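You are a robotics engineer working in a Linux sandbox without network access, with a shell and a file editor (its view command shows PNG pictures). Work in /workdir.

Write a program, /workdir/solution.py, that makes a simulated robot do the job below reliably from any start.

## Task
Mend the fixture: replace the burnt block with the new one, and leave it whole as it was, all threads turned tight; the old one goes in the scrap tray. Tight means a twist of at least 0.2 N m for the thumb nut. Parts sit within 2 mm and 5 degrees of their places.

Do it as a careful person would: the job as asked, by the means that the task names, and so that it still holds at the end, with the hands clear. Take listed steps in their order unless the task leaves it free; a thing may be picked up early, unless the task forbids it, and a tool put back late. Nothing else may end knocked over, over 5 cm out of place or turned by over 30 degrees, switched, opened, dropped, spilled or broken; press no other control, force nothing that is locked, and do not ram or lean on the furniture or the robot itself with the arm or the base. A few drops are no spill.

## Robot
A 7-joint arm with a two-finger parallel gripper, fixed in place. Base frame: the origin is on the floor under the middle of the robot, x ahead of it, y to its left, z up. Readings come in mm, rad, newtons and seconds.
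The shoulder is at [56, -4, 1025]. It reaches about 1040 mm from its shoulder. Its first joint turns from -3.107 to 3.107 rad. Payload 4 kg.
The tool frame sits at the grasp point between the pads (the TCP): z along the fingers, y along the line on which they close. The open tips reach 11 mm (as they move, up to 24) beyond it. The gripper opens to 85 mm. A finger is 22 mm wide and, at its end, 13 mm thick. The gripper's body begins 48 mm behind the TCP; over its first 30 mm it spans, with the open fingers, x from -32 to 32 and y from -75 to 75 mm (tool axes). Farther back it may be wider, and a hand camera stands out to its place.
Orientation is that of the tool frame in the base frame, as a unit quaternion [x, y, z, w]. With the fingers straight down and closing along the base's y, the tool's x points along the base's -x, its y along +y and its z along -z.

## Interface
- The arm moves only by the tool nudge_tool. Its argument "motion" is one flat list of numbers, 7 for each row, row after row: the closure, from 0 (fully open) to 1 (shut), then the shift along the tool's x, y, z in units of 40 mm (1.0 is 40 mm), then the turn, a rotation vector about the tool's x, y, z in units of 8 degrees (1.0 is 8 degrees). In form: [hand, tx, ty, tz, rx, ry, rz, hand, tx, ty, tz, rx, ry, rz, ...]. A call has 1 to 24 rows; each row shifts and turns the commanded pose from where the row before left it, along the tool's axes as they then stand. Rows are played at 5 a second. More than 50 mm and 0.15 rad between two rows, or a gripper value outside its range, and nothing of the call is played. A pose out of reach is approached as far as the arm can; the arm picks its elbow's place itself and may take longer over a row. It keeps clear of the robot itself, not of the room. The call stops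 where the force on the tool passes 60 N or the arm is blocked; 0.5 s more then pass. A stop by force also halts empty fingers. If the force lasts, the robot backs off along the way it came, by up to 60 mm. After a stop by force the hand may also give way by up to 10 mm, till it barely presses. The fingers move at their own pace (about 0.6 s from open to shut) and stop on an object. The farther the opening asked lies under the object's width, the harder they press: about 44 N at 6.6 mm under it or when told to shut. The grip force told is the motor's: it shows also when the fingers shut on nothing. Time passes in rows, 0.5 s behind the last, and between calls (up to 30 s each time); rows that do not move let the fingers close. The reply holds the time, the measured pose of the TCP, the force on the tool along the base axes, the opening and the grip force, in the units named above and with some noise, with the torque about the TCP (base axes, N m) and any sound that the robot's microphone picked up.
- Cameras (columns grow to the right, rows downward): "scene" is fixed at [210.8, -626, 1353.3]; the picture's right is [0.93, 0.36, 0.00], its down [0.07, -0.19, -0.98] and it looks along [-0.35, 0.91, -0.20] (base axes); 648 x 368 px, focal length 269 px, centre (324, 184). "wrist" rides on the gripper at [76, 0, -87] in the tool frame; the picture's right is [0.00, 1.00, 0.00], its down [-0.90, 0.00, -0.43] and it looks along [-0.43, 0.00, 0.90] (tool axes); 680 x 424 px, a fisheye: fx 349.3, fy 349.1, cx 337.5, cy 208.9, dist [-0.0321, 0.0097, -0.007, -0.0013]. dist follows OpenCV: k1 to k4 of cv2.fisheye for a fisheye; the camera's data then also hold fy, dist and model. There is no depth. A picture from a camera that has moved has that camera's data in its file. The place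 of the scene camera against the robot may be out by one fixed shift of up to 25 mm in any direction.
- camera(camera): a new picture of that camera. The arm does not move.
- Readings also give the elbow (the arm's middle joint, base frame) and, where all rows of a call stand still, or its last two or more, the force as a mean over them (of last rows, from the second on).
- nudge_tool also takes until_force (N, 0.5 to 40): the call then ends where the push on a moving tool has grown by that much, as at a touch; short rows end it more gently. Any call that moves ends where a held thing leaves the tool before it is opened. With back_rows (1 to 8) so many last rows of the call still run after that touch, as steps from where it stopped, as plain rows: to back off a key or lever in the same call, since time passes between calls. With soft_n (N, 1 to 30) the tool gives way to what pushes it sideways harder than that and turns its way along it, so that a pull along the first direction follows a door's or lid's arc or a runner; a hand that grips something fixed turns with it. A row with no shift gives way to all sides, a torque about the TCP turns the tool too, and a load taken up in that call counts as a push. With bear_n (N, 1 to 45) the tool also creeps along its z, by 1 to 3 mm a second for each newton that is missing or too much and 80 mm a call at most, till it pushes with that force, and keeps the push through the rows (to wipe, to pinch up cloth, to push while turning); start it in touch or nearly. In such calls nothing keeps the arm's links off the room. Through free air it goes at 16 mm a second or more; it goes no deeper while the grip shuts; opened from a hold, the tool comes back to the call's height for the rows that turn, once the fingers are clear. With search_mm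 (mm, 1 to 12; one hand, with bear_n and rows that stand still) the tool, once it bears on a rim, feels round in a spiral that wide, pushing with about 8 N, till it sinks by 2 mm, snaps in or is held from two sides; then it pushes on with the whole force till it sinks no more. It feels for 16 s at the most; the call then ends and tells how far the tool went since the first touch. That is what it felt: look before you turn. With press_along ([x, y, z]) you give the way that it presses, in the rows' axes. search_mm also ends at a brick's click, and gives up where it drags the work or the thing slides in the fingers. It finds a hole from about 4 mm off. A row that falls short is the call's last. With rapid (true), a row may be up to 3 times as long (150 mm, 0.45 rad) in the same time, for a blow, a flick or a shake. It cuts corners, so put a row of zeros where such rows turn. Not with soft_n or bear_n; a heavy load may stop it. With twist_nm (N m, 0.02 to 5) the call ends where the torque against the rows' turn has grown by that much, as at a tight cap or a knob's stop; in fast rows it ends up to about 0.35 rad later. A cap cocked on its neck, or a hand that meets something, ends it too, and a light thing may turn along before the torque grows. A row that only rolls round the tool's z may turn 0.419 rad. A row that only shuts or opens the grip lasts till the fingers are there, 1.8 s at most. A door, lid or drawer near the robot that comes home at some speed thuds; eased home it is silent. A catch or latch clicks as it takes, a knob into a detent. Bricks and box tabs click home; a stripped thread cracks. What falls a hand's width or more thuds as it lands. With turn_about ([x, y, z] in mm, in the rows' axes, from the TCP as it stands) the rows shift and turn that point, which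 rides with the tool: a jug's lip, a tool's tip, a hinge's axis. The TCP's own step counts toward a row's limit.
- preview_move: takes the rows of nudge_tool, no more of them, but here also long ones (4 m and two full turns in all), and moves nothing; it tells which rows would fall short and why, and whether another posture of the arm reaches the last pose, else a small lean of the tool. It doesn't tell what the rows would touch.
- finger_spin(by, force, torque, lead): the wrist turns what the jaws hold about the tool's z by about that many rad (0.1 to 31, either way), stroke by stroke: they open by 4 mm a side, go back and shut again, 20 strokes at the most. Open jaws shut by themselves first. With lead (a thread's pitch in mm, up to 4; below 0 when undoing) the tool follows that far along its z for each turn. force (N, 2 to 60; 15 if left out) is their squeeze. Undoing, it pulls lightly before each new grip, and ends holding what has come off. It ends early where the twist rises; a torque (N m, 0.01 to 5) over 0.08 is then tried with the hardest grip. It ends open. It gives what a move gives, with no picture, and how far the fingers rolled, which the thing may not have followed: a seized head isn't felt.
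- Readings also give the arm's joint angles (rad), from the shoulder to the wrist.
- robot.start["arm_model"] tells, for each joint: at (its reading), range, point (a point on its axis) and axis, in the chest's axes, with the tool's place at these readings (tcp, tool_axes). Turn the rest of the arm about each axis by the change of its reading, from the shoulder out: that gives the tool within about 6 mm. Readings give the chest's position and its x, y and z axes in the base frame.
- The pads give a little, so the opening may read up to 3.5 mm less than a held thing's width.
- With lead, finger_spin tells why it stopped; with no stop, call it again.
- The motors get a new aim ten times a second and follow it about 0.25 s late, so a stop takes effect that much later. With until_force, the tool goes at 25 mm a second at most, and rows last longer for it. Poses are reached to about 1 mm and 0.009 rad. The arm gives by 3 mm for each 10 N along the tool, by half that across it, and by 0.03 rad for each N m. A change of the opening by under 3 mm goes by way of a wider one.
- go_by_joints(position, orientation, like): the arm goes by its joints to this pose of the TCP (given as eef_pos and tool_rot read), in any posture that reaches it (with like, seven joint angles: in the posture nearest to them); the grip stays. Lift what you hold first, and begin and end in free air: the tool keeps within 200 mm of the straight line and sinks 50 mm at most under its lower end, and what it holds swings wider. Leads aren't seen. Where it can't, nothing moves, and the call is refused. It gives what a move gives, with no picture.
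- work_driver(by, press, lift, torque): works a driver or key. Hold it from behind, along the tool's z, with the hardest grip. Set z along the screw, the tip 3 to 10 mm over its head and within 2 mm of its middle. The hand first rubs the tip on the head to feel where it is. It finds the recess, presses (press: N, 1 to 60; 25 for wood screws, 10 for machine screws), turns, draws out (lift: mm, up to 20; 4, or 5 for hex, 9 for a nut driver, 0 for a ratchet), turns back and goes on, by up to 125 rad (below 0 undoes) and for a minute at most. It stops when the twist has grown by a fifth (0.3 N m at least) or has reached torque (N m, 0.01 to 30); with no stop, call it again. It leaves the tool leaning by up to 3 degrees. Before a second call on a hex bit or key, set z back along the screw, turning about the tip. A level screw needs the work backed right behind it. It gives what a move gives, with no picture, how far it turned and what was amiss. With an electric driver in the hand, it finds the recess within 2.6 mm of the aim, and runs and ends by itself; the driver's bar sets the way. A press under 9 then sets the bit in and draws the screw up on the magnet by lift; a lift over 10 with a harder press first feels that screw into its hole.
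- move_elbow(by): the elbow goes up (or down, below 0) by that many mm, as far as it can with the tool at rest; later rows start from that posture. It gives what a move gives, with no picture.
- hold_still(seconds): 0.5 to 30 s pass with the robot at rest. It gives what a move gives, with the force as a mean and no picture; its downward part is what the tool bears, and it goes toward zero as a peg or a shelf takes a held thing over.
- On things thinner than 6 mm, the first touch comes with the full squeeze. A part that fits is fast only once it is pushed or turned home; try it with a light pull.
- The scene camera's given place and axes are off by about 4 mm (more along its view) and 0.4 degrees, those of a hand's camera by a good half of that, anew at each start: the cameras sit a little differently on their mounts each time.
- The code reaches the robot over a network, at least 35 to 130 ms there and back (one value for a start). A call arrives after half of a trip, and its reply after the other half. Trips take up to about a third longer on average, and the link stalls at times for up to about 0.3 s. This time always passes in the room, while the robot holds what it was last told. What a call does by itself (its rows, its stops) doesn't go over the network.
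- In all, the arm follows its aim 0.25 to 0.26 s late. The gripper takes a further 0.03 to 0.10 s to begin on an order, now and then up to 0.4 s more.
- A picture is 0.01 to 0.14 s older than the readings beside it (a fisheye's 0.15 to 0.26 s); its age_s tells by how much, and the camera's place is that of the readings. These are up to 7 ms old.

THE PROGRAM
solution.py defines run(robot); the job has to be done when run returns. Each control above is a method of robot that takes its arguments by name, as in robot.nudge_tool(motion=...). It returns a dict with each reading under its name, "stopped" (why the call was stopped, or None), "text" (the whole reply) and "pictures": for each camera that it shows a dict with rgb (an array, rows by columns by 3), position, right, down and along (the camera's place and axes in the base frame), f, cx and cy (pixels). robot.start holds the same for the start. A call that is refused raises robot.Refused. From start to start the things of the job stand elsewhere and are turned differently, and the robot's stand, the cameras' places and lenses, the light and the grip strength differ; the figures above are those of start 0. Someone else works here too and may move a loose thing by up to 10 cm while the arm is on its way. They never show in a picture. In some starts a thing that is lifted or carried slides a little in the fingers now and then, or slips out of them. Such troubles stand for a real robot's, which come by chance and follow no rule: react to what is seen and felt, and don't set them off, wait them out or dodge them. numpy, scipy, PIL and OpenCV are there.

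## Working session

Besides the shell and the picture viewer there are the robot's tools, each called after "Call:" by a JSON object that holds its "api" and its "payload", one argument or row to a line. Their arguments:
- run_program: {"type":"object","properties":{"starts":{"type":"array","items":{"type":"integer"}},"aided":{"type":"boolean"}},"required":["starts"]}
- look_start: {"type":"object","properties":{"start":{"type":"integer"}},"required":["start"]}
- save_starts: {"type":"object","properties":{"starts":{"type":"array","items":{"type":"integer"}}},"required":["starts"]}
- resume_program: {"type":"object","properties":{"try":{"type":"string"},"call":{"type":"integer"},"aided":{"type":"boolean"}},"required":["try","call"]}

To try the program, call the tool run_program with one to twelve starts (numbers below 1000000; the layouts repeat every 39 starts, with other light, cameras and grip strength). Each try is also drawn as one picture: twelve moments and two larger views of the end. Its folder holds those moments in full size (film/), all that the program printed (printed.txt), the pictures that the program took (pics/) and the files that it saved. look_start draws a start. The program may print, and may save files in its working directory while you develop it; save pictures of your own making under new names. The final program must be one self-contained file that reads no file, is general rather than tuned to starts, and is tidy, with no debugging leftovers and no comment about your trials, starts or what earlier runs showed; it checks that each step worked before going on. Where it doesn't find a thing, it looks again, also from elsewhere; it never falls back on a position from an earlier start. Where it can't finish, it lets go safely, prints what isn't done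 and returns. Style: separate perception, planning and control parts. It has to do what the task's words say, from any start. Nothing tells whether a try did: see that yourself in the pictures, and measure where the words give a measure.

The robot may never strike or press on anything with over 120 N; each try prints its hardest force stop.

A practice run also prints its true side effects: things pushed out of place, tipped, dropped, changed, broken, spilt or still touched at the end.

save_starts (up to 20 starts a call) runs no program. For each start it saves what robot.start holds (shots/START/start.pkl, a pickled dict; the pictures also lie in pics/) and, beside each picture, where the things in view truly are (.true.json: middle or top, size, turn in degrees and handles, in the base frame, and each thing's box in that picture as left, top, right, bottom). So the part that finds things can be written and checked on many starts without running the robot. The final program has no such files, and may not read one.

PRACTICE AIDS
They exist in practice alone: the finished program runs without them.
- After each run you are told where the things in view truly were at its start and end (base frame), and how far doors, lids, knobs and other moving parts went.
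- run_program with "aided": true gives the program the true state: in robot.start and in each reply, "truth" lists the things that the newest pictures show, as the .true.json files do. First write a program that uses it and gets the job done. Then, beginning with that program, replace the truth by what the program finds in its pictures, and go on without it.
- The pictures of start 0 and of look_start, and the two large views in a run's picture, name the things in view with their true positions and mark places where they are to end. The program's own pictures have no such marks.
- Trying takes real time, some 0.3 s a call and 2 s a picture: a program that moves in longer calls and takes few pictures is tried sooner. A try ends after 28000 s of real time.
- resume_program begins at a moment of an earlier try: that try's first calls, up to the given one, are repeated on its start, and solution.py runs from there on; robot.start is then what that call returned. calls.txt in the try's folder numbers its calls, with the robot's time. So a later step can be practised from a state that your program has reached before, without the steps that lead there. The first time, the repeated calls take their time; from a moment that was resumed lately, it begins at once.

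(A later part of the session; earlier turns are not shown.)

```bash
cd /workdir && cat src/60_job.py
```

```text
# ----------------------------------------------------------------------------------------------
# The job
# ----------------------------------------------------------------------------------------------

GOOD_FIT = 0.55
TRIES = 8
UPRIGHT = 5 * DEG
NUT_GAP = 34.5
SEAT_TWIST, FINAL_TWIST, PROOF_TWIST = 0.18, 0.70, 0.35


class Part:
    """place: where it is taken to be; rest: a flat place kept for it; astray: it may lie in any way."""

    def __init__(self, name, kind):
        self.name, self.kind = name, kind
        self.place, self.rest, self.astray = None, None, False


class Job:
    def __init__(self, robot):
        self.arm = Arm(robot)
        self.reach = self.arm.reach
        self.fixture = None
        self.nuts = {-1: Part("left thumb nut", NUT), 1: Part("right thumb nut", NUT)}
        self.plate = Part("clamp plate", PLATE)
        self.old_block = Part("burnt block", OLD_BLOCK)
        self.new_block = Part("new block", NEW_BLOCK)
        self.tray = Part("scrap tray", TRAY)
        self.held, self.grip = None, None
        self.bumps = []

    def steps(self):
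        """The steps of the job in their order, each with what it achieves."""
        steps = [("find the fixture, the new block and the tray", self.survey)]
        steps += [(f"take off the {nut.name}", lambda s=side: self.take_nut_off(s)) for side, nut in self.nuts.items()]
        steps += [("take off the clamp plate", lambda: self.put(self.plate, self.plate.rest)),
                  ("put the burnt block in the scrap tray", self.scrap),
                  ("put the new block on its pins", lambda: self.put(self.new_block, self.fixture, PIN_TOP)),
                  ("put the clamp plate back", lambda: self.put(self.plate, self.on_fixture(0, 0, PLATE_Z),
                                                                STUD_TOP - PLATE_Z))]
        steps += [(f"screw on the {nut.name}", lambda s=side: self.put_nut_on(s)) for side, nut in self.nuts.items()]
        steps += [(f"tighten the {nut.name}", lambda s=side: self.tighten(s)) for side, nut in self.nuts.items()]
        return steps + [("confirm that all parts are in their places", self.inspect)]

    # Places

    def on_fixture(self, x, y, z):
        return self.fixture @ pose((x, y, z))

    def nut_seat(self, side, rise=0.0):
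        return self.on_fixture(side * STUD_X, 0, NUT_Z + rise)

    @property
    def deck(self):
        return self.fixture[2, 3]

    @property
    def bench(self):
        return self.deck - DECK_HEIGHT

    def over_deck(self, place):
        x, y, _ = apply(inverse(self.fixture), place[:3, 3])
        return DECK[0] < x < DECK[1] and DECK[2] < y < DECK[3]

    def over_tray(self, place, margin=0.0):
        if self.tray.place is None:
            return False
        local = apply(inverse(self.tray.place), place[:3, 3])
        return np.all(np.abs(local[:2]) < np.array(TRAY.outline) / 2 + margin)

    def floor_under(self, place):
        return self.deck if self.over_deck(place) else self.bench + TRAY_FLOOR * self.over_tray(place)

    def clear_height(self):
        """The tool's height at which the fingers and what they hold pass over the fixture."""
        below = FINGER_REACH if self.held is None else max(FINGER_REACH, self.grip[2, 3])
        over = 25 * any(part.astray for part in self.parts())
        return self.deck + NUT_Z + NUT.top + 5 + below + over

    def parts(self):
        return [*self.nuts.values(), self.plate, self.old_block, self.new_block, self.tray]

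    def things(self, but=None):
        """The shapes that are known to lie about, with their poses."""
        others = [part for part in self.parts() if part not in (but, self.held) and part.place is not None]
        return [(BARE_FIXTURE, self.fixture)] + [(part.kind.shape, part.place) for part in others]

    def obstacles(self, but):
        bench = Shape([], [box(-2000, 2000, -2000, 2000, 0, self.bench)])
        bump = Shape([], [box(-3, 3, -3, 3, 0, 3)])
        return self.things(but) + [(bench, np.eye(4))] + [(bump, place) for place in self.bumps]

    def in_hand(self):
        return [] if self.held is None else [(self.held.kind.shape, self.arm.tool @ self.grip)]

    # Looking

    def look_at(self, point, bearing, height, back=30.0, lean=0.0):
        """A view of the point from above, the tool so far over it and back from it."""
        way = self.reach.outward(point) + bearing
        place = point + height * UP - back * np.array([np.cos(way), np.sin(way), 0])
        self.arm.travel(self.reach.leaned(tool_down(place, way, lean)), self.clear_height())
        return self.arm.look()

    def look_outward(self, azimuth, radius, height):
        place = np.r_[self.reach.shoulder[:2] + radius * np.array([np.cos(azimuth), np.sin(azimuth)]), height]
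        now = self.arm.tool
        if now[2, 3] < height - 5:
            self.arm.move(self.reach.leaned(shifted(now, (height - now[2, 3]) * UP)))
        goal = tool_down(place, azimuth, 32 * DEG)
        for _ in range(4):
            swing = wrap(azimuth - self.reach.outward(self.arm.tool[:3, 3]))
            back = swing - np.clip(swing, -60 * DEG, 60 * DEG)
            self.arm.move(level(*self.reach.shoulder, -back) @ shifted(goal, -self.reach.shoulder))
            if back == 0:
                break
        return self.arm.look()

    def search_fixture(self):
        """Looks round from high up till two views from different places agree on the fixture."""
        height = max(self.arm.tool[2, 3], self.reach.shoulder[2] + 75)
        view = self.arm.look()
        found = find_fixture(view)
        rows, columns = np.nonzero(view.mask(BLUE) * (view.hsv[..., 1] > 0.35))
        if found:
            hint = found[0][:3, 3]
        elif len(rows) > 200:
            hint = view.camera[:3, 3] + 450 * view.ray((np.median(columns), np.median(rows)))
        else:
            hint = self.arm.tool[:3, 3]
        for radius in (430, 330, 530):
            for offset in (0, 35, -35, 70, -70, 105, -105):
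                azimuth = np.clip(self.reach.outward(hint) + offset * DEG, -140 * DEG, 140 * DEG)
                for first in find_fixture(self.look_outward(azimuth, radius, height)):
                    azimuth = self.reach.outward(first[:3, 3]) - 10 * DEG
                    view = self.look_outward(azimuth, radius + 20, height)
                    for second in find_fixture(view):
                        if np.linalg.norm(first[:3, 3] - second[:3, 3]) < 12:
                            return second, view
        raise Unfinished("the fixture was not found")

    def survey(self):
        self.fixture, overview = self.search_fixture()
        for _ in range(3):
            middle = apply(self.fixture, (0, 50, 0))
            views = [self.look_at(middle, bearing * DEG, height, back, lean * DEG) for bearing, height, back, lean in
                     ((0, 170, 30, 0), (-110, 90, 5, 0), (0, 90, 0, 0), (0, 80, 60, 25), (80, 80, 35, 25), (80, 90, 5, 0))]
            self.fixture, self.arm.mount_error, support = calibrate(views, self.fixture)
            note("calibrated", support, self.fixture[:3, 3], heading(self.fixture[:3, 0]) / DEG, self.arm.mount_error[:3, 3], rotvec(self.arm.mount_error) / DEG)
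            if support > 0.8:
                break
        else:
            raise Unfinished("the fixture could not be measured")
        for side, nut in self.nuts.items():
            nut.place, nut.rest = self.nut_seat(side), self.on_fixture(side * 36, 90, 0)
        self.plate.place, self.plate.rest = self.on_fixture(0, 0, PLATE_Z), self.on_fixture(0, 50, GUIDE_TOP)
        self.old_block.place = self.fixture
        overview.camera = overview.stated @ self.arm.mount_error
        for part in (self.tray, self.new_block):
            part.place = self.spot(part, overview, self.fixture[:3, 3], 520)
            if part.place is None:
                self.search(part)
        self.new_block.rest = self.new_block.place

    def spot(self, part, view, middle, radius):
        """The pose at which the view shows the part lying within the radius, or None."""
        kind, others, found = part.kind, self.things(but=part), []
        if kind is TRAY:
            return find_tray(view, self.bench, middle, radius, others + self.in_hand())
        if part.place is not None:
            found.append(fit_resting([view], kind, part.place, others))
            if found[0][1] > 0.8:
                note("spot", part.name, "as expected", found[0][1], self.describe(found[0][0]))
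                return found[0][0]
        patches = self.patches(part, view, view.mask(kind.colour), middle, radius)
        found += [fit_resting([view], kind, patch, others) for patch in patches if self.on_free_floor(part, patch, view)]
        note("spot", part.name, [(round(s, 2), self.describe(p)) for p, s in found])
        place, support = max(found, key=lambda fit: fit[1], default=(None, 0))
        return place if support > GOOD_FIT else None

    def patches(self, part, view, mask, middle, radius):
        """Where the mask shows something like the part, at the height of the bench or of the deck."""
        return [patch for floor in (self.bench, self.deck)
                for patch in colour_patches(view, mask, part.kind, floor, middle, radius)
                if not self.is_twin(part, patch)]

    def is_twin(self, part, place):
        return any(nut is not part and nut.kind is part.kind and apart(nut.place, place) < 18
                   for nut in self.nuts.values())

    def on_free_floor(self, part, place, view):
        """Whether a place is on the deck or on the bench's mat."""
        if abs(self.floor_under(place) - place[2, 3]) > 1 or self.over_tray(place, 8):
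            return False
        around = apply(place, circle((0, 0, 0), max(part.kind.outline) / 2 + 12, 24)[0])
        return self.over_deck(place) or view.share(TEAL, around) > 0.3

    def wide_views(self, part):
        """Views from over the part's last place, then from all round the fixture, each with its middle."""
        middle = apply(self.fixture, (0, 50, 0))
        looks = [(middle, bearing * DEG, 160, 20, 35 * DEG) for bearing in (-90, 0, 90)]
        looks += [(middle, bearing * DEG, 200, 0, 0) for bearing in (0, -100)]
        if part.place is not None:
            looks = [(np.r_[part.place[:2, 3], self.deck], 0, 130, 40, 10 * DEG)] + looks
        return ((self.look_at(*look), look[0]) for look in looks)

    def search(self, part):
        """Finds a part that stands upright somewhere on the bench."""
        for view, middle in self.wide_views(part):
            place = self.spot(part, view, middle, 520)
            if place is not None:
                part.place = place
                return
        raise Unfinished(f"the {part.name} was not found")

    def examine(self, part, hint):
        """The pose of a part that lies near the hint in any way, as seen from four sides, or None."""
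        self.arm.ask_gap(FULL_GAP)
        middle, others = np.r_[hint[:2, 3], self.deck], self.things(but=part)
        bearings = np.array([-135, -45, 45, 135]) * DEG * (1 if self.arm.bearing < 0 else -1)
        views = [self.look_at(middle, bearing, self.clear_height() - self.deck, -10) for bearing in bearings]
        masks = [likeness(view, part.kind, self.fixture) for view in views]
        near = [patch for view, mask in zip(views, masks) for patch in self.patches(part, view, mask, middle, 90)
                if apart(patch, hint) < 50]
        tried = []
        for patch in [hint] + sorted(near, key=lambda patch: apart(patch, hint)):
            point = np.r_[patch[:2, 3], self.floor_under(patch) + 12]
            if all(np.linalg.norm(point - other) > 14 for other in tried) and len(tried) < 4:
                tried.append(point)
                place = find_lying(views, masks, part.kind, point, others)
                note("examined", part.name, self.describe(patch), place is not None and self.describe(place))
                if place is not None and not self.is_twin(part, place):
                    return place
        return None

    def locate(self, part):
        """Finds a part that has gone astray: near its last place, else wherever its colour shows."""
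        def hints():
            yield part.place
            for view, middle in self.wide_views(part):
                patches = [patch for patch in self.patches(part, view, likeness(view, part.kind, self.fixture), middle, 400)
                           if abs(self.floor_under(patch) - patch[2, 3]) < 5 and apart(patch, self.fixture) < 450]
                yield from sorted(patches, key=lambda patch: apart(patch, part.place))[:3]

        part.astray, tried = True, []
        for hint in hints():
            if all(apart(hint, other) > 30 for other in tried):
                tried.append(hint)
                place = self.examine(part, hint)
                if place is not None:
                    part.place = place
                    return
        raise Unfinished(f"the {part.name} was not found")

    def describe(self, place):  # dev
        local = inverse(self.fixture) @ place  # dev
        return f"({local[0, 3]:.1f},{local[1, 3]:.1f},{local[2, 3]:.1f} yaw {heading(local[:3, 0]) / DEG:.1f} tilt {tilt(local) / DEG:.1f} ends {np.arcsin(local[2, 0]) / DEG:.0f})"  # dev

    # Picking and placing

    def plan_grasp(self, part):
        """The grip with room for the fingers that asks the least of the wrist."""
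        others = self.obstacles(part)

        def cost(way):
            tool, width = way
            turn = abs(self.reach.bearing(tool) - self.arm.bearing)
            return -min(finger_room(tool, width + 11, others), 4) + 0.2 * turn + 1.5 * (width != part.kind.widths[0])

        return min(grasps(part.kind, part.place, self.floor_under(part.place), self.reach, 0.0), key=cost)

    def find(self, part):
        """Brings the hand over the part and measures how it lies."""
        for _ in range(0 if part.astray else 4):
            tool, width = self.plan_grasp(part)
            self.arm.ask_gap(width + 11)
            over = max(part.place[2, 3] + part.kind.top + 10 + FINGER_REACH, self.clear_height())
            self.arm.travel(self.reach.leaned(shifted(tool, (over - tool[2, 3]) * UP)), self.clear_height())
            expected, place = part.place, self.spot(part, self.arm.look(), part.place[:3, 3], 130)
            if place is None:
                break
            part.place = place
            if apart(place, expected) < 4:
                return
        self.locate(part)

    def pick(self, part):
        """Grips a part that has just been measured and lifts it."""
        arm = self.arm
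        if tilt(part.place) > UPRIGHT:
            self.pinch(part)
            self.lay_out(part)
            raise Stopped(f"the {part.name} had to be laid out first")
        tool, width = self.plan_grasp(part)
        arm.ask_gap(width + 11)
        above = shifted(tool, (part.place[2, 3] + part.kind.top + 6 + FINGER_REACH - tool[2, 3]) * UP)
< truncated lines 298-309 >
...top + 14 if part is self.plate else 12, 20, 4):
            raise Stopped(f"the {part.name} did not come up")

    def take(self, part, grip):
        self.held, self.grip, self.arm.load = part, grip, self.arm.gap
        part.astray, self.bumps = False, []

    def pinch(self, part):
        """Grips a part that leans or has toppled."""
        arm, obstacles = self.arm, self.obstacles(part)
        way = plan_pinch(part.kind, part.place, obstacles, self.reach)
        if way is None and part is self.plate and tilt(part.place) > 30 * DEG:
            way = plan_upending(part.place, obstacles, self.reach)
        if way is None:
            raise Unfinished(f"the {part.name} lies where the fingers cannot grip it")
        note("pinch", self.describe(way.tool), way.opening)
        arm.ask_gap(way.opening)
        near = way.tool @ pose((0, 0, -20))
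        arm.travel(self.reach.leaned(shifted(near, (self.clear_height() - near[2, 3]) * UP)), self.clear_height())
        if arm.move(near, 5, until_force=6):
            arm.trim(near, 0.5)
            arm.move(way.tool, 2, until_force=6)
        if np.linalg.norm(arm.tool[:3, 3] - way.tool[:3, 3]) > 3:
            raise self.bumped(part)
        arm.trim(way.tool, 0.4, 4)
        arm.shut_gently()
        note("pinched", self.describe(arm.tool), arm.gap, arm.reading["grip_force"], arm.reading["wrist_force"])
        if not arm.holds(way.width):
            raise Stopped(f"the {part.name} is not between the fingers")
        self.take(part, inverse(arm.tool) @ way.gripped_place)

    def bumped(self, part):
        """Notes the fingertips' places as obstacles, so that the next grip is another one."""
        self.bumps += [self.arm.tool @ pose((0, side * (self.arm.gap / 2 + 7), FINGER_REACH)) for side in (-1, 1)]
        return Stopped(f"the fingers met something beside the {part.name}")

    def lay_out(self, part):
        """Sets a pinched part on its flat place so that it drops upright, or at least nearer to that."""
        arm = self.arm
        part.astray = True
        goal = plan_lay_out(part.kind, self.grip, arm.load, part.rest, self.obstacles(part), self.reach, arm.bearing)
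        note("lay out", self.describe(goal), self.describe(goal @ self.grip))
        try:
            arm.go_vertically(10, 20, 3)
            self.withdraw()
            arm.travel(shifted(goal, 15 * UP), self.clear_height(), 20)
            arm.go_vertically(-25, 4, 2)
            note("laid", self.describe(arm.tool @ self.grip), arm.reading["wrist_force"])
        finally:
            self.release()
        arm.move(arm.tool @ pose((0, 0, -40)), 4, until_force=10)

    def check_grip(self):
        """Measures how the part lies in the fingers."""
        view = self.arm.look()
        before = self.grip  # dev
        self.grip, support = find_grip(view, self.held.kind, self.grip)
        note("grip", self.held.name, support, self.grip[:3, 3], self.grip[:3, 3] - before[:3, 3], rotvec(self.grip @ inverse(before)) / DEG)

    def tool_for(self, place):
        """The tool pose that brings the held part to the place, with the least turn of the wrist."""
        tools = [equal @ inverse(self.grip) for equal in equal_places(self.held.kind, place)]
        tools = [tool for tool in tools if abs(self.reach.bearing(tool)) < BEARING_LIMIT]
        return min(tools, key=lambda tool: abs(self.reach.bearing(tool) - self.arm.bearing))

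    def set_down(self, place, entry):
        """Lowers the held part to the place; entry is how far above it the pins or studs begin."""
        arm = self.arm

        def aim(height):
            return self.reach.leaned(self.tool_for(shifted(place, height * UP)))

        def height():
            return (arm.tool @ self.grip)[2, 3] - place[2, 3]

        def lower():
            arm.go_vertically(-height() - 6, 5, 1.5)
            self.check_grip()
            note("lowered", self.describe(arm.tool @ self.grip), arm.reading["wrist_force"])

        arm.travel(aim(max(entry + 12, 16)), self.clear_height(), 25)
        self.check_grip()
        if arm.move(aim(entry + 3), 3, until_force=5) and entry:
            arm.trim(aim(entry + 3), 0.35)
        note("hover", self.describe(arm.tool @ self.grip), arm.reading["wrist_force"])
        lower()
        if entry and height() > 2.2:
            arm.feel_for_hole()
            note("felt", self.describe(arm.tool @ self.grip), arm.reading["wrist_force"])
            lower()
        if height() > (3.0 if entry else 6.0):
            raise Stopped(f"the {self.held.name} did not go down")

    def release(self):
        """Opens the fingers a little and notes where the part was left."""
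        part, self.held, self.arm.load = self.held, None, None
        part.place = self.arm.tool @ self.grip
        self.arm.set_gap(self.arm.gap + 9)

    def withdraw(self):
        """Takes the hand up to the clear height and sets it upright there."""
        arm, now = self.arm, self.arm.tool
        if now[2, 3] < self.clear_height():
            arm.move(self.reach.leaned(shifted(now, (self.clear_height() - now[2, 3]) * UP)), 15)
        upright = self.reach.leaned(tool_down(arm.tool[:3, 3], heading(now[:3, 0])))
        if np.linalg.norm(rotvec(inverse(now) @ upright)) > 15 * DEG:
            arm.move(upright)

    def recover(self):
        """After a step that failed: lets go of what is not held properly, and backs off upward."""
        arm = self.arm
        arm.pause()
        if self.held is not None and not arm.holds(arm.load):
            self.held.astray = True
            self.release()
        elif self.held is None and arm.reading["grip_force"] > 2:
            arm.set_gap(arm.gap + 9)
        try:
            self.withdraw()
        except Stopped:
            self.recover()

    def persist(self, attempt, failure):
        """Repeats an attempt till it reports success; after a mishap the hand is first taken clear."""
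        for _ in range(TRIES):
            try:
                if attempt():
                    return
            except Stopped as mishap:
                note("MISHAP", mishap, self.arm.reading["text"])
                self.recover()
        raise Unfinished(failure)

    def put(self, part, place, entry=0.0):
        """Brings a part to a place and sees that it lies there."""
        def is_there():
            askew = wrap(heading(part.place[:3, 0]) - heading(place[:3, 0]), np.pi) * bool(part.kind.symmetry)
            near = apart(part.place, place) < (1.8 if entry else 6) and abs(part.place[2, 3] - place[2, 3]) < 1.5
            return near and tilt(part.place) < 3 * DEG and abs(askew) < (4 if entry else 8) * DEG

        def attempt():
            if self.held is not part:
                self.find(part)
                if is_there():
                    return True
                self.pick(part)
            self.set_down(place, entry)
            self.release()
            self.withdraw()
            part.place = level(*part.place[:2, 3], place[2, 3], heading(part.place[:3, 0]))
            seen = self.spot(part, self.arm.look(), place[:3, 3], 130)
            part.place = part.place if seen is None else seen
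            part.astray = seen is None or not is_there()
            return not part.astray

        self.persist(attempt, f"the {part.name} could not be put in its place")
        part.astray = False

    def scrap(self):
        """Lays the burnt block in the tray, wherever that stands by then."""
        block = self.old_block

        def attempt():
            if block.astray and self.scrapped():
                return True
            if self.held is not block:
                self.find(block)
                self.pick(block)
            self.look_for_tray()
            yaw = heading((self.arm.tool @ self.grip)[:3, 0])
            self.set_down(level(*block.rest[:3, 3], yaw), 0.0)
            self.release()
            self.withdraw()
            block.astray = not self.scrapped()
            return not block.astray

        self.persist(attempt, "the burnt block could not be laid in the tray")
        block.astray = False

    def scrapped(self):
        area = filled_area(self.look_for_tray(), self.tray.place)
        note("in the tray", area)
        return area > 400

    def look_for_tray(self):
        """A view of the tray from above, after following it to where it now stands."""
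        for _ in range(3):
            middle = np.r_[self.tray.place[:2, 3], self.deck]
            view = self.look_at(middle, self.arm.bearing, self.clear_height() - self.deck + 35, 35)
            place = self.spot(self.tray, view, middle, 220)
            note("tray", place is not None and self.describe(place))
            if place is None:
                self.search(self.tray)
                continue
            moved, self.tray.place = apart(place, self.tray.place), place
            self.old_block.rest = shifted(place, TRAY_FLOOR * UP)
            if moved < 25:
                return view
        raise Stopped("the scrap tray could not be made out from near by")

    # The thumb nuts

    def grip_nut(self, side, bearing):
        """Shuts the fingers on a nut on its stud, true to the stud's axis."""
        arm, point = self.arm, apply(self.nuts[side].place, (0, 0, NUT.tips + FINGER_REACH))
        tool = self.reach.leaned(tool_down(point, self.reach.outward(point) + bearing))
        arm.ask_gap(NUT_GAP)
        if apart(arm.tool, tool) > 4 or arm.tool[2, 3] > tool[2, 3] + 8:
            above = shifted(tool, (NUT.top - NUT.tips + 5) * UP)
            arm.travel(above, self.clear_height())
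            arm.trim(above, 0.8)
            if not arm.move(tool, 4, until_force=6):
                raise Stopped("the fingers met something beside the nut")
        else:
            arm.play([arm.row()] + arm.rows_to_roll(self.reach.bearing(tool) - arm.bearing) + [arm.row()])
        arm.trim(tool, 0.6, 4)
        arm.set_gap(0)
        if not arm.holds(NUT.widths[0]):
            raise Stopped(f"the {self.nuts[side].name} is not between the fingers")

    def turn_nut(self, side, angle, step=0.41, press=0.0, **options):
        """Turns the gripped nut, following its thread; tells whether the twist ended the turn."""
        arm, before = self.arm, self.arm.bearing
        rows = [arm.row((0, 0, press))] if press else []
        arm.play(rows + arm.rows_to_roll(angle, angle * PITCH / (2 * np.pi), step), **options)
        rise = self.rise(side) + (arm.bearing - before) * PITCH / (2 * np.pi)
        self.nuts[side].place = self.nut_seat(side, np.clip(rise, 0, THREAD_LENGTH))
        note("turn", round((arm.bearing - before) / DEG), bool(arm.reading["stopped"]), self.describe(arm.tool), arm.reading["wrist_force"], arm.reading["moment"], arm.reading["grip_force"])
        return "torque" in (arm.reading["stopped"] or "")

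    def rise(self, side):
        """How far up its thread a nut is reckoned to be."""
        return self.nuts[side].place[2, 3] - self.nut_seat(side)[2, 3]

    def take_nut_off(self, side):
        nut = self.nuts[side]

        def attempt():
            for _ in range(14):
                self.grip_nut(side, -SWEEP)
                gripped = inverse(self.arm.tool) @ nut.place
                self.turn_nut(side, 2 * SWEEP)
                if self.rise(side) > THREAD_LENGTH - 0.3 and self.arm.go_vertically(4, 4, 1):
                    self.take(nut, squared_up(NUT, gripped))
                    return True
            raise Unfinished(f"the {nut.name} does not come off")

        self.persist(attempt, f"the {nut.name} could not be unscrewed")
        self.put(nut, nut.rest)

    def put_nut_on(self, side):
        nut = self.nuts[side]

        def attempt():
            for _ in range(16):
                self.grip_nut(side, SWEEP)
                press = 1.5 * (self.rise(side) > THREAD_LENGTH - 1.2 * PITCH)
                if self.turn_nut(side, -2 * SWEEP, press=press, twist_nm=SEAT_TWIST) and self.rise(side) < 1.5:
                    return True
            raise Unfinished(f"the {nut.name} does not run down its thread")

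        start = self.nut_seat(side, THREAD_LENGTH)
        self.put(nut, start, STUD_TOP - NUT_Z - THREAD_LENGTH)
        nut.place = start
        self.persist(attempt, f"the {nut.name} could not be screwed on")
        nut.place = self.nut_seat(side)
        self.arm.set_gap(NUT_GAP)

    def tighten(self, side):
        """Turns the nut finger-tight, then proves with a fresh grip that it resists a set twist."""
        def attempt():
            for angle, twist in ((50, FINAL_TWIST), (30, FINAL_TWIST), (20, PROOF_TWIST)):
                self.grip_nut(side, 30 * DEG)
                resisted = self.turn_nut(side, -angle * DEG, 2.5 * DEG, twist_nm=twist)
            return resisted

        self.persist(attempt, f"the {self.nuts[side].name} does not get tight")
        self.arm.set_gap(NUT_GAP)

    def inspect(self):
        """Sees that the burnt block is in the tray, the new one under the plate and the nuts down."""
        self.withdraw()
        if not self.scrapped():
            raise Unfinished("the burnt block is not in the tray")
        views = [self.look_at(self.fixture[:3, 3], bearing * DEG, 100, 30, 15 * DEG) for bearing in (-40, 50)]
        seats = [(self.plate, self.on_fixture(0, 0, PLATE_Z))] + [(n, self.nut_seat(s)) for s, n in self.nuts.items()]
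        for part, seat in seats:
            seen, support = fit_pose(views, part.kind.shape, seat, (2, 2, 2, 0.02, 0.02, 0.02), self.things(part))
            note("final", part.name, support, self.describe(seen))
            if support < GOOD_FIT or np.linalg.norm(seen[:3, 3] - seat[:3, 3]) > 2:
                raise Unfinished(f"the {part.name} is not seen in its place")
        note("orange", [view.share(ORANGE, apply(self.fixture, circle((0, 0, 19), 7, 16)[0])) for view in views])
        if max(view.share(ORANGE, apply(self.fixture, circle((0, 0, 19), 7, 16)[0])) for view in views) < 0.5:
            raise Unfinished("the new block is not seen in the plate's window")

    def let_go(self):
        """Sets down whatever is held where the hand is, and takes the hand away."""
        arm = self.arm
        width, arm.load = arm.load, None
        if self.held is not None and arm.holds(width):
            arm.go_vertically(self.bench - 3 - (arm.tool @ self.grip)[2, 3], 4, 2)
        self.held = None
        arm.set_gap(min(arm.gap + 9, FULL_GAP))
        if self.fixture is not None:
            self.withdraw()


def run(robot):
    job = Job(robot)
    steps = job.steps()
    for index, (_, step) in enumerate(steps):
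        note("STEP", steps[index][0], job.arm.reading["t"])
        try:
            step()
        except (Unfinished, robot.Refused) as trouble:
            job.let_go()
            print(f"Stopped: {trouble}. Not done: {'; '.join(name for name, _ in steps[index:])}.")
            return
    print("The fixture is mended.")
```

```bash
cd /workdir && sed -n 288,315p src/60_job.py; cat dev/p_drop.py dev/p_drop_block.py dev/p_drop_plate.py; cat build.py; cat dev/use.py
```

```text
    def pick(self, part):
        """Grips a part that has just been measured and lifts it."""
        arm = self.arm
        if tilt(part.place) > UPRIGHT:
            self.pinch(part)
            self.lay_out(part)
            raise Stopped(f"the {part.name} had to be laid out first")
        tool, width = self.plan_grasp(part)
        arm.ask_gap(width + 11)
        above = shifted(tool, (part.place[2, 3] + part.kind.top + 6 + FINGER_REACH - tool[2, 3]) * UP)
        arm.travel(above, arm.tool[2, 3])
        arm.trim(above, 0.7)
        part.astray = True
        if not arm.move(tool, 4, until_force=6):
            raise self.bumped(part)
        arm.trim(tool, 0.5, 4)
        arm.set_gap(width - 11)
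        note("pick", part.name, self.describe(arm.tool), arm.gap, arm.reading["grip_force"])
        if not arm.holds(width):
            raise Stopped(f"the {part.name} is not between the fingers")
        self.take(part, squared_up(part.kind, inverse(arm.tool) @ part.place))
        if not arm.go_vertically(part.kind.top + 14 if part is self.plate else 12, 20, 4):
            raise Stopped(f"the {part.name} did not come up")

    def take(self, part, grip):
        self.held, self.grip, self.arm.load = part, grip, self.arm.gap
        part.astray, self.bumps = False, []


def _drop(job, part, where, rng):
    """practice fault injection: carry the part to a spot and let it fall"""
    arm = job.arm
    def attempt():
        if job.held is not part:
            job.find(part); job.pick(part)
        return True
    job.persist(attempt, "probe pick")
    try:
        job.withdraw()
        t = job.tool_for(where); t[2, 3] = job.clear_height()
        arm.travel(job.reach.leaned(t), job.clear_height(), 25)
        note("DROP", part.name, job.describe(arm.tool @ job.grip))
        c = arm.closure; arm.set_gap(arm.gap + 7)
    except Stopped:
        pass
    job.recover()

def _run(robot):
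    job = Job(robot); arm = job.arm
    rng = np.random.default_rng(int(abs(robot.start["eef_pos"][0] * 10 + robot.start["eef_pos"][1] * 1000)))
    try:
        job.survey()
        _probe(job, rng)
    except Unfinished as e:
        note("GAVE UP", e); print("gave up", e)
    job.let_go()

def _probe(job, rng):
    b = job.new_block; home = b.place
    side = np.sign(apply(inverse(job.fixture), home[:3, 3])[0])
    for k in range(4):
        x, y = [(side * rng.uniform(70, 86), rng.uniform(20, 110)), (side * rng.uniform(25, 60), rng.uniform(20, 70))][k % 2]
        _drop(job, b, job.fixture @ level(x, y, 0, rng.uniform(0, np.pi)), rng)
        job.put(b, home); note("RECOVERED", k, job.arm.reading["t"])

def _probe(job, rng):
    for s in (-1, 1): job.take_nut_off(s)
    p = job.plate
    for k in range(5):
        _drop(job, p, job.on_fixture(0, rng.uniform(2, 32), 0), rng)
        job.put(p, p.rest); note("RECOVERED", k, job.arm.reading["t"])
import sys,glob,re
src=''.join(open(f).read() for f in sorted(glob.glob('/workdir/src/*.py')))
if 'final' in sys.argv:
    lines=[l for l in src.split('\n') if not re.match(r'\s*note\(',l) and not l.endswith('# dev')]
    src=re.sub(r'\n\n\n+(    )',r'\n\n\1','\n'.join(lines))
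else:
    src+=open('/workdir/dev/harness.py').read()
    for extra in sys.argv[1:]: src+=open(extra).read()
compile(src,'solution.py','exec'); open('/workdir/solution.py','w').write(src); print(len(src.split('\n')),'lines')
import glob,pickle,sys,re,json
for _f in sorted(glob.glob('/workdir/src/*.py')): exec(open(_f).read())
np.set_printoptions(suppress=True,linewidth=170,precision=2)
def note(*a): print(*a)
def oldview(f,err=np.eye(4)):
    L=pickle.load(open(f,'rb')); l=L['last']
    v=View(L['pictures']['wrist'],pose(l['eef_pos'],Rotation.from_quat(l['tool_rot']).as_matrix()),l['finger_gap'],err); v.truth=L.get('truth'); return v
def overlay(v,things,s=3,margin=15,size=None):
    im=cv2.resize(v.rgb[...,::-1].astype(np.uint8),None,fx=s,fy=s,interpolation=cv2.INTER_CUBIC); allp=[]
    for sh,pl in things:
        P=apply(pl,sh.points); ok=edges_in_sight(v,sh,pl,things); uv=v.project(P); allp.append(uv)
        for p in uv[ok]: cv2.circle(im,tuple(np.round((p+0.5)*s-0.5).astype(int).tolist()),1,(0,255,0),-1)
    if margin is None: return im
    a=np.vstack(allp); lo=np.maximum(a.min(0)-margin,0); hi=np.minimum(a.max(0)+margin,[680,424])
    c=im[int(lo[1]*s):int(hi[1]*s),int(lo[0]*s):int(hi[0]*s)]
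    return c if c.size else im[:10,:10]
def sheet(ims,cols,out='/tmp/a.png'):
    h=max(i.shape[0] for i in ims); w=max(i.shape[1] for i in ims)
    o=np.zeros(((len(ims)+cols-1)//cols*h,cols*w,3),np.uint8)
    for i,im in enumerate(ims): o[i//cols*h:i//cols*h+im.shape[0], i%cols*w:i%cols*w+im.shape[1]]=im
    cv2.imwrite(out,o)
def exactF(c):
    U=np.array([1,-1,0])/2**.5; V=np.array([1,1,0])/2**.5; c=np.array(c,float)
    p=(round((c@U+130)/50)*50-130)*U+(round((c@V-523)/50)*50+523)*V
    return level(p[0],p[1],785,-45*DEG)
def readlog(run):
    out=[]; f=open(f'/workdir/runs/{run}/log.pkl','rb')
    while True:
        try: out.append(pickle.load(f))
        except Exception: return out
def pic_of(r):
    p=dict(r['pictures']['wrist']); p['rgb']=cv2.imdecode(p['rgb'],1); return p
def calib_of(run):
    l=[x for x in open(f'/workdir/runs/{run}/notes.txt') if 'calibrated' in x][-1]
    a=[float(x) for x in re.findall(r'-?\d+\.\d*',l.split('calibrated')[1])]
    return level(*a[1:4],a[4]*DEG),pose(a[5:8],np.array(a[8:11])*DEG)
def views_of(run):
    L=readlog(run); F,E=calib_of(run); out={}
    for i,(n,k,r) in enumerate(L):
        if n=='camera':
            l=next(x[2] for x in L[i::-1] if 'eef_pos' in x[2])
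            out[i]=View(pic_of(r),pose(l['eef_pos'],Rotation.from_quat(l['tool_rot']).as_matrix()),l['finger_gap'],E); out[i].gap=l['finger_gap']
    return F,out
from scipy.optimize import least_squares
def dimfit(make,m0,items,reaches=(3,2,2),free=None):
    """items: (view, pose, doubt6, others). make(m)->Shape with fixed sample count"""
    m=np.array(m0,float); X=[np.zeros(6) for _ in items]
    for reach in reaches:
        sh=make(m); obs=[]
        for (v,pl,db,oth),x in zip(items,X):
            p=nudged(pl,x); seen=edges_in_sight(v,sh,p,oth); ic=inverse(v.camera)@p
            px,n=edge_normals(v,ic,sh.points[seen],sh.tangents[seen]); off,c=nearest_edges(v,px,n,reach); ok=c>10
            obs.append((np.nonzero(seen)[0][ok],(px+off[:,None]*n)[ok],n[ok]))
        for _ in range(3):
            P=make(m).points; Pd=[make(m+1e-3*e).points for e in np.eye(len(m))]; N=len(m)+6*len(items); A=np.zeros((N,N)); b=np.zeros(N); R=[]
            for k,((v,pl,db,oth),(idx,q,n)) in enumerate(zip(items,obs)):
                f=lambda P,x:((v.project(apply(nudged(pl,x),P[idx]))-q)*n).sum(1)
                r=f(P,X[k]); J=np.array([(f(p,X[k])-r)/1e-3 for p in Pd]+[(f(P,X[k]+1e-5*e)-r)/1e-5 for e in np.eye(6)]).T
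                w=1/(1+(r/(0.25*reach))**2); ii=np.r_[np.arange(len(m)),len(m)+6*k+np.arange(6)]
                A[np.ix_(ii,ii)]+=J.T@(J*w[:,None]); b[ii]+=J.T@(w*r); R.append((idx,r))
            pr=np.r_[np.full(len(m),1/4.),np.concatenate([1/np.array(i[2],float)**2 for i in items])]
            d=-np.linalg.solve(A+np.diag(pr),b+pr*np.r_[m-m0,np.concatenate(X)]); m+=d[:len(m)]; X=[x+e for x,e in zip(X,d[len(m):].reshape(-1,6))]
    return m,X,R
def crop(v,p,r=70,s=4):
    uv=v.project(np.array([p]))[0]; x,y=np.clip(uv.astype(int),-100,780)
    im=v.rgb[...,::-1].astype(np.uint8); im=cv2.copyMakeBorder(im,500,500,500,500,cv2.BORDER_CONSTANT)
    return cv2.resize(im[y+500-r:y+500+r,x+500-r:x+500+r],None,fx=s,fy=s,interpolation=cv2.INTER_CUBIC)
```

```bash
cd /workdir && python3 build.py dev/p_drop.py dev/p_drop_plate.py && cat dev/harness.py && cat dev/events.py
```

```text
1607 lines


# ---- development harness
import pickle as _pickle
_LOG = None
def note(*a):
    def f(x):
        if isinstance(x, np.ndarray): return np.array2string(x, precision=2, suppress_small=True)
        if isinstance(x, float): return f"{x:.2f}"
        return str(x).replace("\n", " | ").split("| joint angles")[0] if isinstance(x, str) else str(x)
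    if _LOG: print(f"[{_LOG.n}]", *map(f, a), file=_LOG.txt, flush=True)
class _Tap:
    def __init__(s, robot):
        s.r = robot; s.start = robot.start; s.Refused = robot.Refused; s.n = 0
        s.txt = open("notes.txt", "w"); s.f = open("log.pkl", "wb"); s.keep("start", {}, robot.start)
    def keep(s, name, k, r):
        r = dict(r)
        if r.get("pictures"):
            r["pictures"] = {c: {**p, "rgb": cv2.imencode(".png", p["rgb"])[1]} for c, p in r["pictures"].items()}
        _pickle.dump((name, k, r), s.f); s.f.flush()
    def __getattr__(s, name):
        def call(**k):
            r = getattr(s.r, name)(**k); s.n += 1; s.keep(name, k, r)
            odd = [x for x in r if x not in _USUAL and not x.startswith("stopped in")]
            if odd: note("KEYS", {x: r[x] for x in odd})
            if r.get("stopped") and "as much as was asked" not in r["stopped"] and "amount asked" not in r["stopped"]: note("STOPPED", r["stopped"])
            return r
        return call
_USUAL = {'stopped','text','t','eef_pos','tool_rot','wrist_force','mean force','moment','finger_gap','grip_force','joint angles','elbow',"joints allow a turn about the tool's z of",'chest position','chest axes','truth','pictures','taken'}
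_run = run
def run(robot):
    global _LOG
    _LOG = _Tap(robot)
    _run(_LOG)
import re,glob,sys,numpy as np
for run in sorted(glob.glob(f'/workdir/runs/{sys.argv[1]}_*')):
    out=[]
    for l in open(run+'/notes.txt'):
        m=re.match(r'\[(\d+)\] grip (.*?) ([\d.]+) \[(.*?)\] \[(.*?)\] \[(.*?)\]',l)
        if m:
            d=np.array(m[5].split(),float); r=np.array(m[6].split(),float)
            if abs(d[2])>1.7 or abs(d[0])>1.3 or abs(r[1])>2.5 or float(m[3])<0.55: out.append(f"[{m[1]}]{m[2][:7]} {m[3]} dx{d[0]:.1f} dz{d[2]:.1f} sw{r[1]:.1f}")
        elif 'MISHAP' in l or 'ODD' in l: out.append(l.split(' t:')[0].strip()[:110])
        elif 'lifted' in l: out.append('L')
        elif 'STOPPED' in l and 'it sank' not in l: out.append(l.strip().split(';')[0][:90])
        elif 'KEYS' in l and 'since the first' not in l: out.append(l.strip()[:90])
    print(run.split('start')[1],'; '.join(out))
```

Call:
{"api": "run_program", "payload": {
  "starts": [47,48,55,57,66,71],
  "aided": true
}}

```text
start 47: the program ran to its end; ended at 932 s after 416 calls; force stops 0; side effects: none; picture: runs/020_start47/film.png
truly, at the start (base frame, mm): new block middle [478.0, 590.0, 763.0], turned -61.0 degrees; clamp plate middle [278.0, 603.0, 795.0], turned -45.0 degrees; thumb nut middle [245.0, 636.0, 807.0], turned -45.0 degrees; thumb nut middle [310.0, 571.0, 807.0], turned -45.0 degrees; burnt block middle [278.0, 603.0, 798.0], turned -45.0 degrees; scrap tray top [568.0, 430.0, 754.0], turned -27.0 degrees
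truly, at the end (base frame, mm): new block middle [478.0, 590.0, 763.0], turned -61.0 degrees; clamp plate middle [299.0, 622.0, 795.0], turned 134.0 degrees; thumb nut middle [325.0, 696.0, 793.0], turned -131.0 degrees; thumb nut middle [377.0, 652.0, 793.0], turned -137.0 degrees; burnt block middle [278.0, 603.0, 798.0], turned -46.0 degrees; scrap tray top [568.0, 430.0, 754.0], turned -27.0 degrees; scrap tray middle [568.0, 430.0, 765.0], turned -27.0 degrees
gave up the clamp plate could not be put in its place

start 48: the program ran to its end; ended at 557 s after 324 calls; force stops 0; side effects: none; picture: runs/020_start48/film.png
truly, at the start (base frame, mm): new block middle [382.0, 349.0, 763.0], turned -154.0 degrees; clamp plate middle [278.0, 462.0, 795.0], turned -45.0 degrees; thumb nut middle [245.0, 494.0, 807.0], turned -45.0 degrees; thumb nut middle [310.0, 429.0, 807.0], turned -45.0 degrees; burnt block middle [278.0, 462.0, 798.0], turned -45.0 degrees; scrap tray top [514.0, 322.0, 754.0], turned -34.0 degrees; scrap tray middle [514.0, 322.0, 765.0], turned -34.0 degrees
truly, at the end (base frame, mm): new block middle [382.0, 349.0, 763.0], turned -154.0 degrees; clamp plate middle [302.0, 487.0, 796.0], turned -47.0 degrees; thumb nut middle [315.0, 552.0, 793.0], turned -140.0 degrees; thumb nut middle [367.0, 499.0, 793.0], turned -143.0 degrees; burnt block middle [278.0, 462.0, 798.0], turned -45.0 degrees; scrap tray top [514.0, 322.0, 754.0], turned -34.0 degrees; scrap tray middle [514.0, 322.0, 765.0], turned -34.0 degrees; leaflet middle [85.0, 775.0, 883.0], turned -32.0 degrees
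gave up the clamp plate could not be put in its place

start 55: the program ran to its end; ended at 1023 s after 530 calls; force stops 0; side effects: none; picture: runs/020_start55/film.png
truly, at the start (base frame, mm): new block middle [373.0, 497.0, 763.0], turned 13.0 degrees; clamp plate middle [207.0, 532.0, 795.0], turned -45.0 degrees; thumb nut middle [175.0, 565.0, 807.0], turned -45.0 degrees; thumb nut middle [240.0, 500.0, 807.0], turned -45.0 degrees; burnt block middle [207.0, 532.0, 798.0], turned -45.0 degrees; scrap tray top [481.0, 400.0, 754.0], turned -42.0 degrees; scrap tray middle [481.0, 400.0, 765.0], turned -42.0 degrees
truly, at the end (base frame, mm): new block middle [373.0, 497.0, 763.0], turned 13.0 degrees; clamp plate middle [230.0, 557.0, 796.0], turned 131.0 degrees; thumb nut middle [249.0, 623.0, 793.0], turned -141.0 degrees; thumb nut middle [297.0, 571.0, 793.0], turned -139.0 degrees; burnt block middle [208.0, 533.0, 798.0], turned -45.0 degrees; scrap tray middle [481.0, 400.0, 765.0], turned -42.0 degrees; leaflet middle [-19.0, 888.0, 883.0], turned -38.0 degrees
gave up the clamp plate could not be put in its place

start 57: the program ran to its end; ended at 642 s after 395 calls; force stops 0; side effects: none; picture: runs/020_start57/film.png
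truly, at the start (base frame, mm): new block middle [302.0, 305.0, 763.0], turned 156.0 degrees; clamp plate middle [207.0, 462.0, 795.0], turned -45.0 degrees; thumb nut middle [175.0, 494.0, 807.0], turned -45.0 degrees; thumb nut middle [240.0, 429.0, 807.0], turned -45.0 degrees; burnt block middle [207.0, 462.0, 798.0], turned -45.0 degrees; scrap tray top [411.0, 375.0, 754.0], turned -102.0 degrees; scrap tray middle [411.0, 375.0, 765.0], turned -102.0 degrees
truly, at the end (base frame, mm): new block middle [302.0, 305.0, 763.0], turned 156.0 degrees; clamp plate middle [233.0, 492.0, 796.0], turned -49.0 degrees; thumb nut middle [246.0, 551.0, 793.0], turned -144.0 degrees; thumb nut middle [297.0, 499.0, 793.0], turned -139.0 degrees; burnt block middle [207.0, 462.0, 798.0], turned -45.0 degrees; scrap tray top [411.0, 375.0, 754.0], turned -102.0 degrees; scrap tray middle [411.0, 375.0, 765.0], turned -102.0 degrees; leaflet middle [-50.0, 834.0, 883.0], turned -36.0 degrees
gave up the clamp plate could not be put in its place

start 66: the program ran to its end; ended at 555 s after 311 calls; force stops 0; side effects: none; picture: runs/020_start66/film.png
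truly, at the start (base frame, mm): new block middle [296.0, 445.0, 763.0], turned 22.0 degrees; clamp plate middle [207.0, 532.0, 795.0], turned -45.0 degrees; thumb nut middle [175.0, 565.0, 807.0], turned -45.0 degrees; thumb nut middle [240.0, 500.0, 807.0], turned -45.0 degrees; burnt block middle [207.0, 532.0, 798.0], turned -45.0 degrees; scrap tray top [464.0, 427.0, 754.0], turned -45.0 degrees
truly, at the end (base frame, mm): new block middle [296.0, 445.0, 763.0], turned 22.0 degrees; clamp plate middle [226.0, 552.0, 796.0], turned -44.0 degrees; thumb nut middle [245.0, 621.0, 793.0], turned -142.0 degrees; thumb nut middle [297.0, 571.0, 793.0], turned -138.0 degrees; burnt block middle [207.0, 533.0, 798.0], turned -45.0 degrees; scrap tray top [464.0, 427.0, 754.0], turned -45.0 degrees; scrap tray middle [464.0, 427.0, 765.0], turned -45.0 degrees
gave up the clamp plate could not be put in its place

start 71: the program ran to its end; ended at 685 s after 411 calls; force stops 0; side effects: none; picture: runs/020_start71/film.png
truly, at the start (base frame, mm): new block middle [105.0, 768.0, 763.0], turned -94.0 degrees; clamp plate middle [136.0, 603.0, 795.0], turned -45.0 degrees; thumb nut middle [104.0, 636.0, 807.0], turned -45.0 degrees; thumb nut middle [169.0, 571.0, 807.0], turned -45.0 degrees; burnt block middle [136.0, 603.0, 798.0], turned -45.0 degrees; scrap tray top [342.0, 490.0, 754.0], turned -42.0 degrees; scrap tray middle [342.0, 490.0, 765.0], turned -42.0 degrees
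truly, at the end (base frame, mm): new block middle [105.0, 768.0, 763.0], turned -94.0 degrees; clamp plate middle [157.0, 629.0, 796.0], turned -45.0 degrees; thumb nut middle [174.0, 691.0, 793.0], turned -138.0 degrees; thumb nut middle [228.0, 641.0, 793.0], turned -130.0 degrees; burnt block middle [136.0, 603.0, 798.0], turned -45.0 degrees; scrap tray top [342.0, 490.0, 754.0], turned -42.0 degrees; scrap tray middle [342.0, 490.0, 765.0], turned -42.0 degrees
gave up the clamp plate could not be put in its place
```

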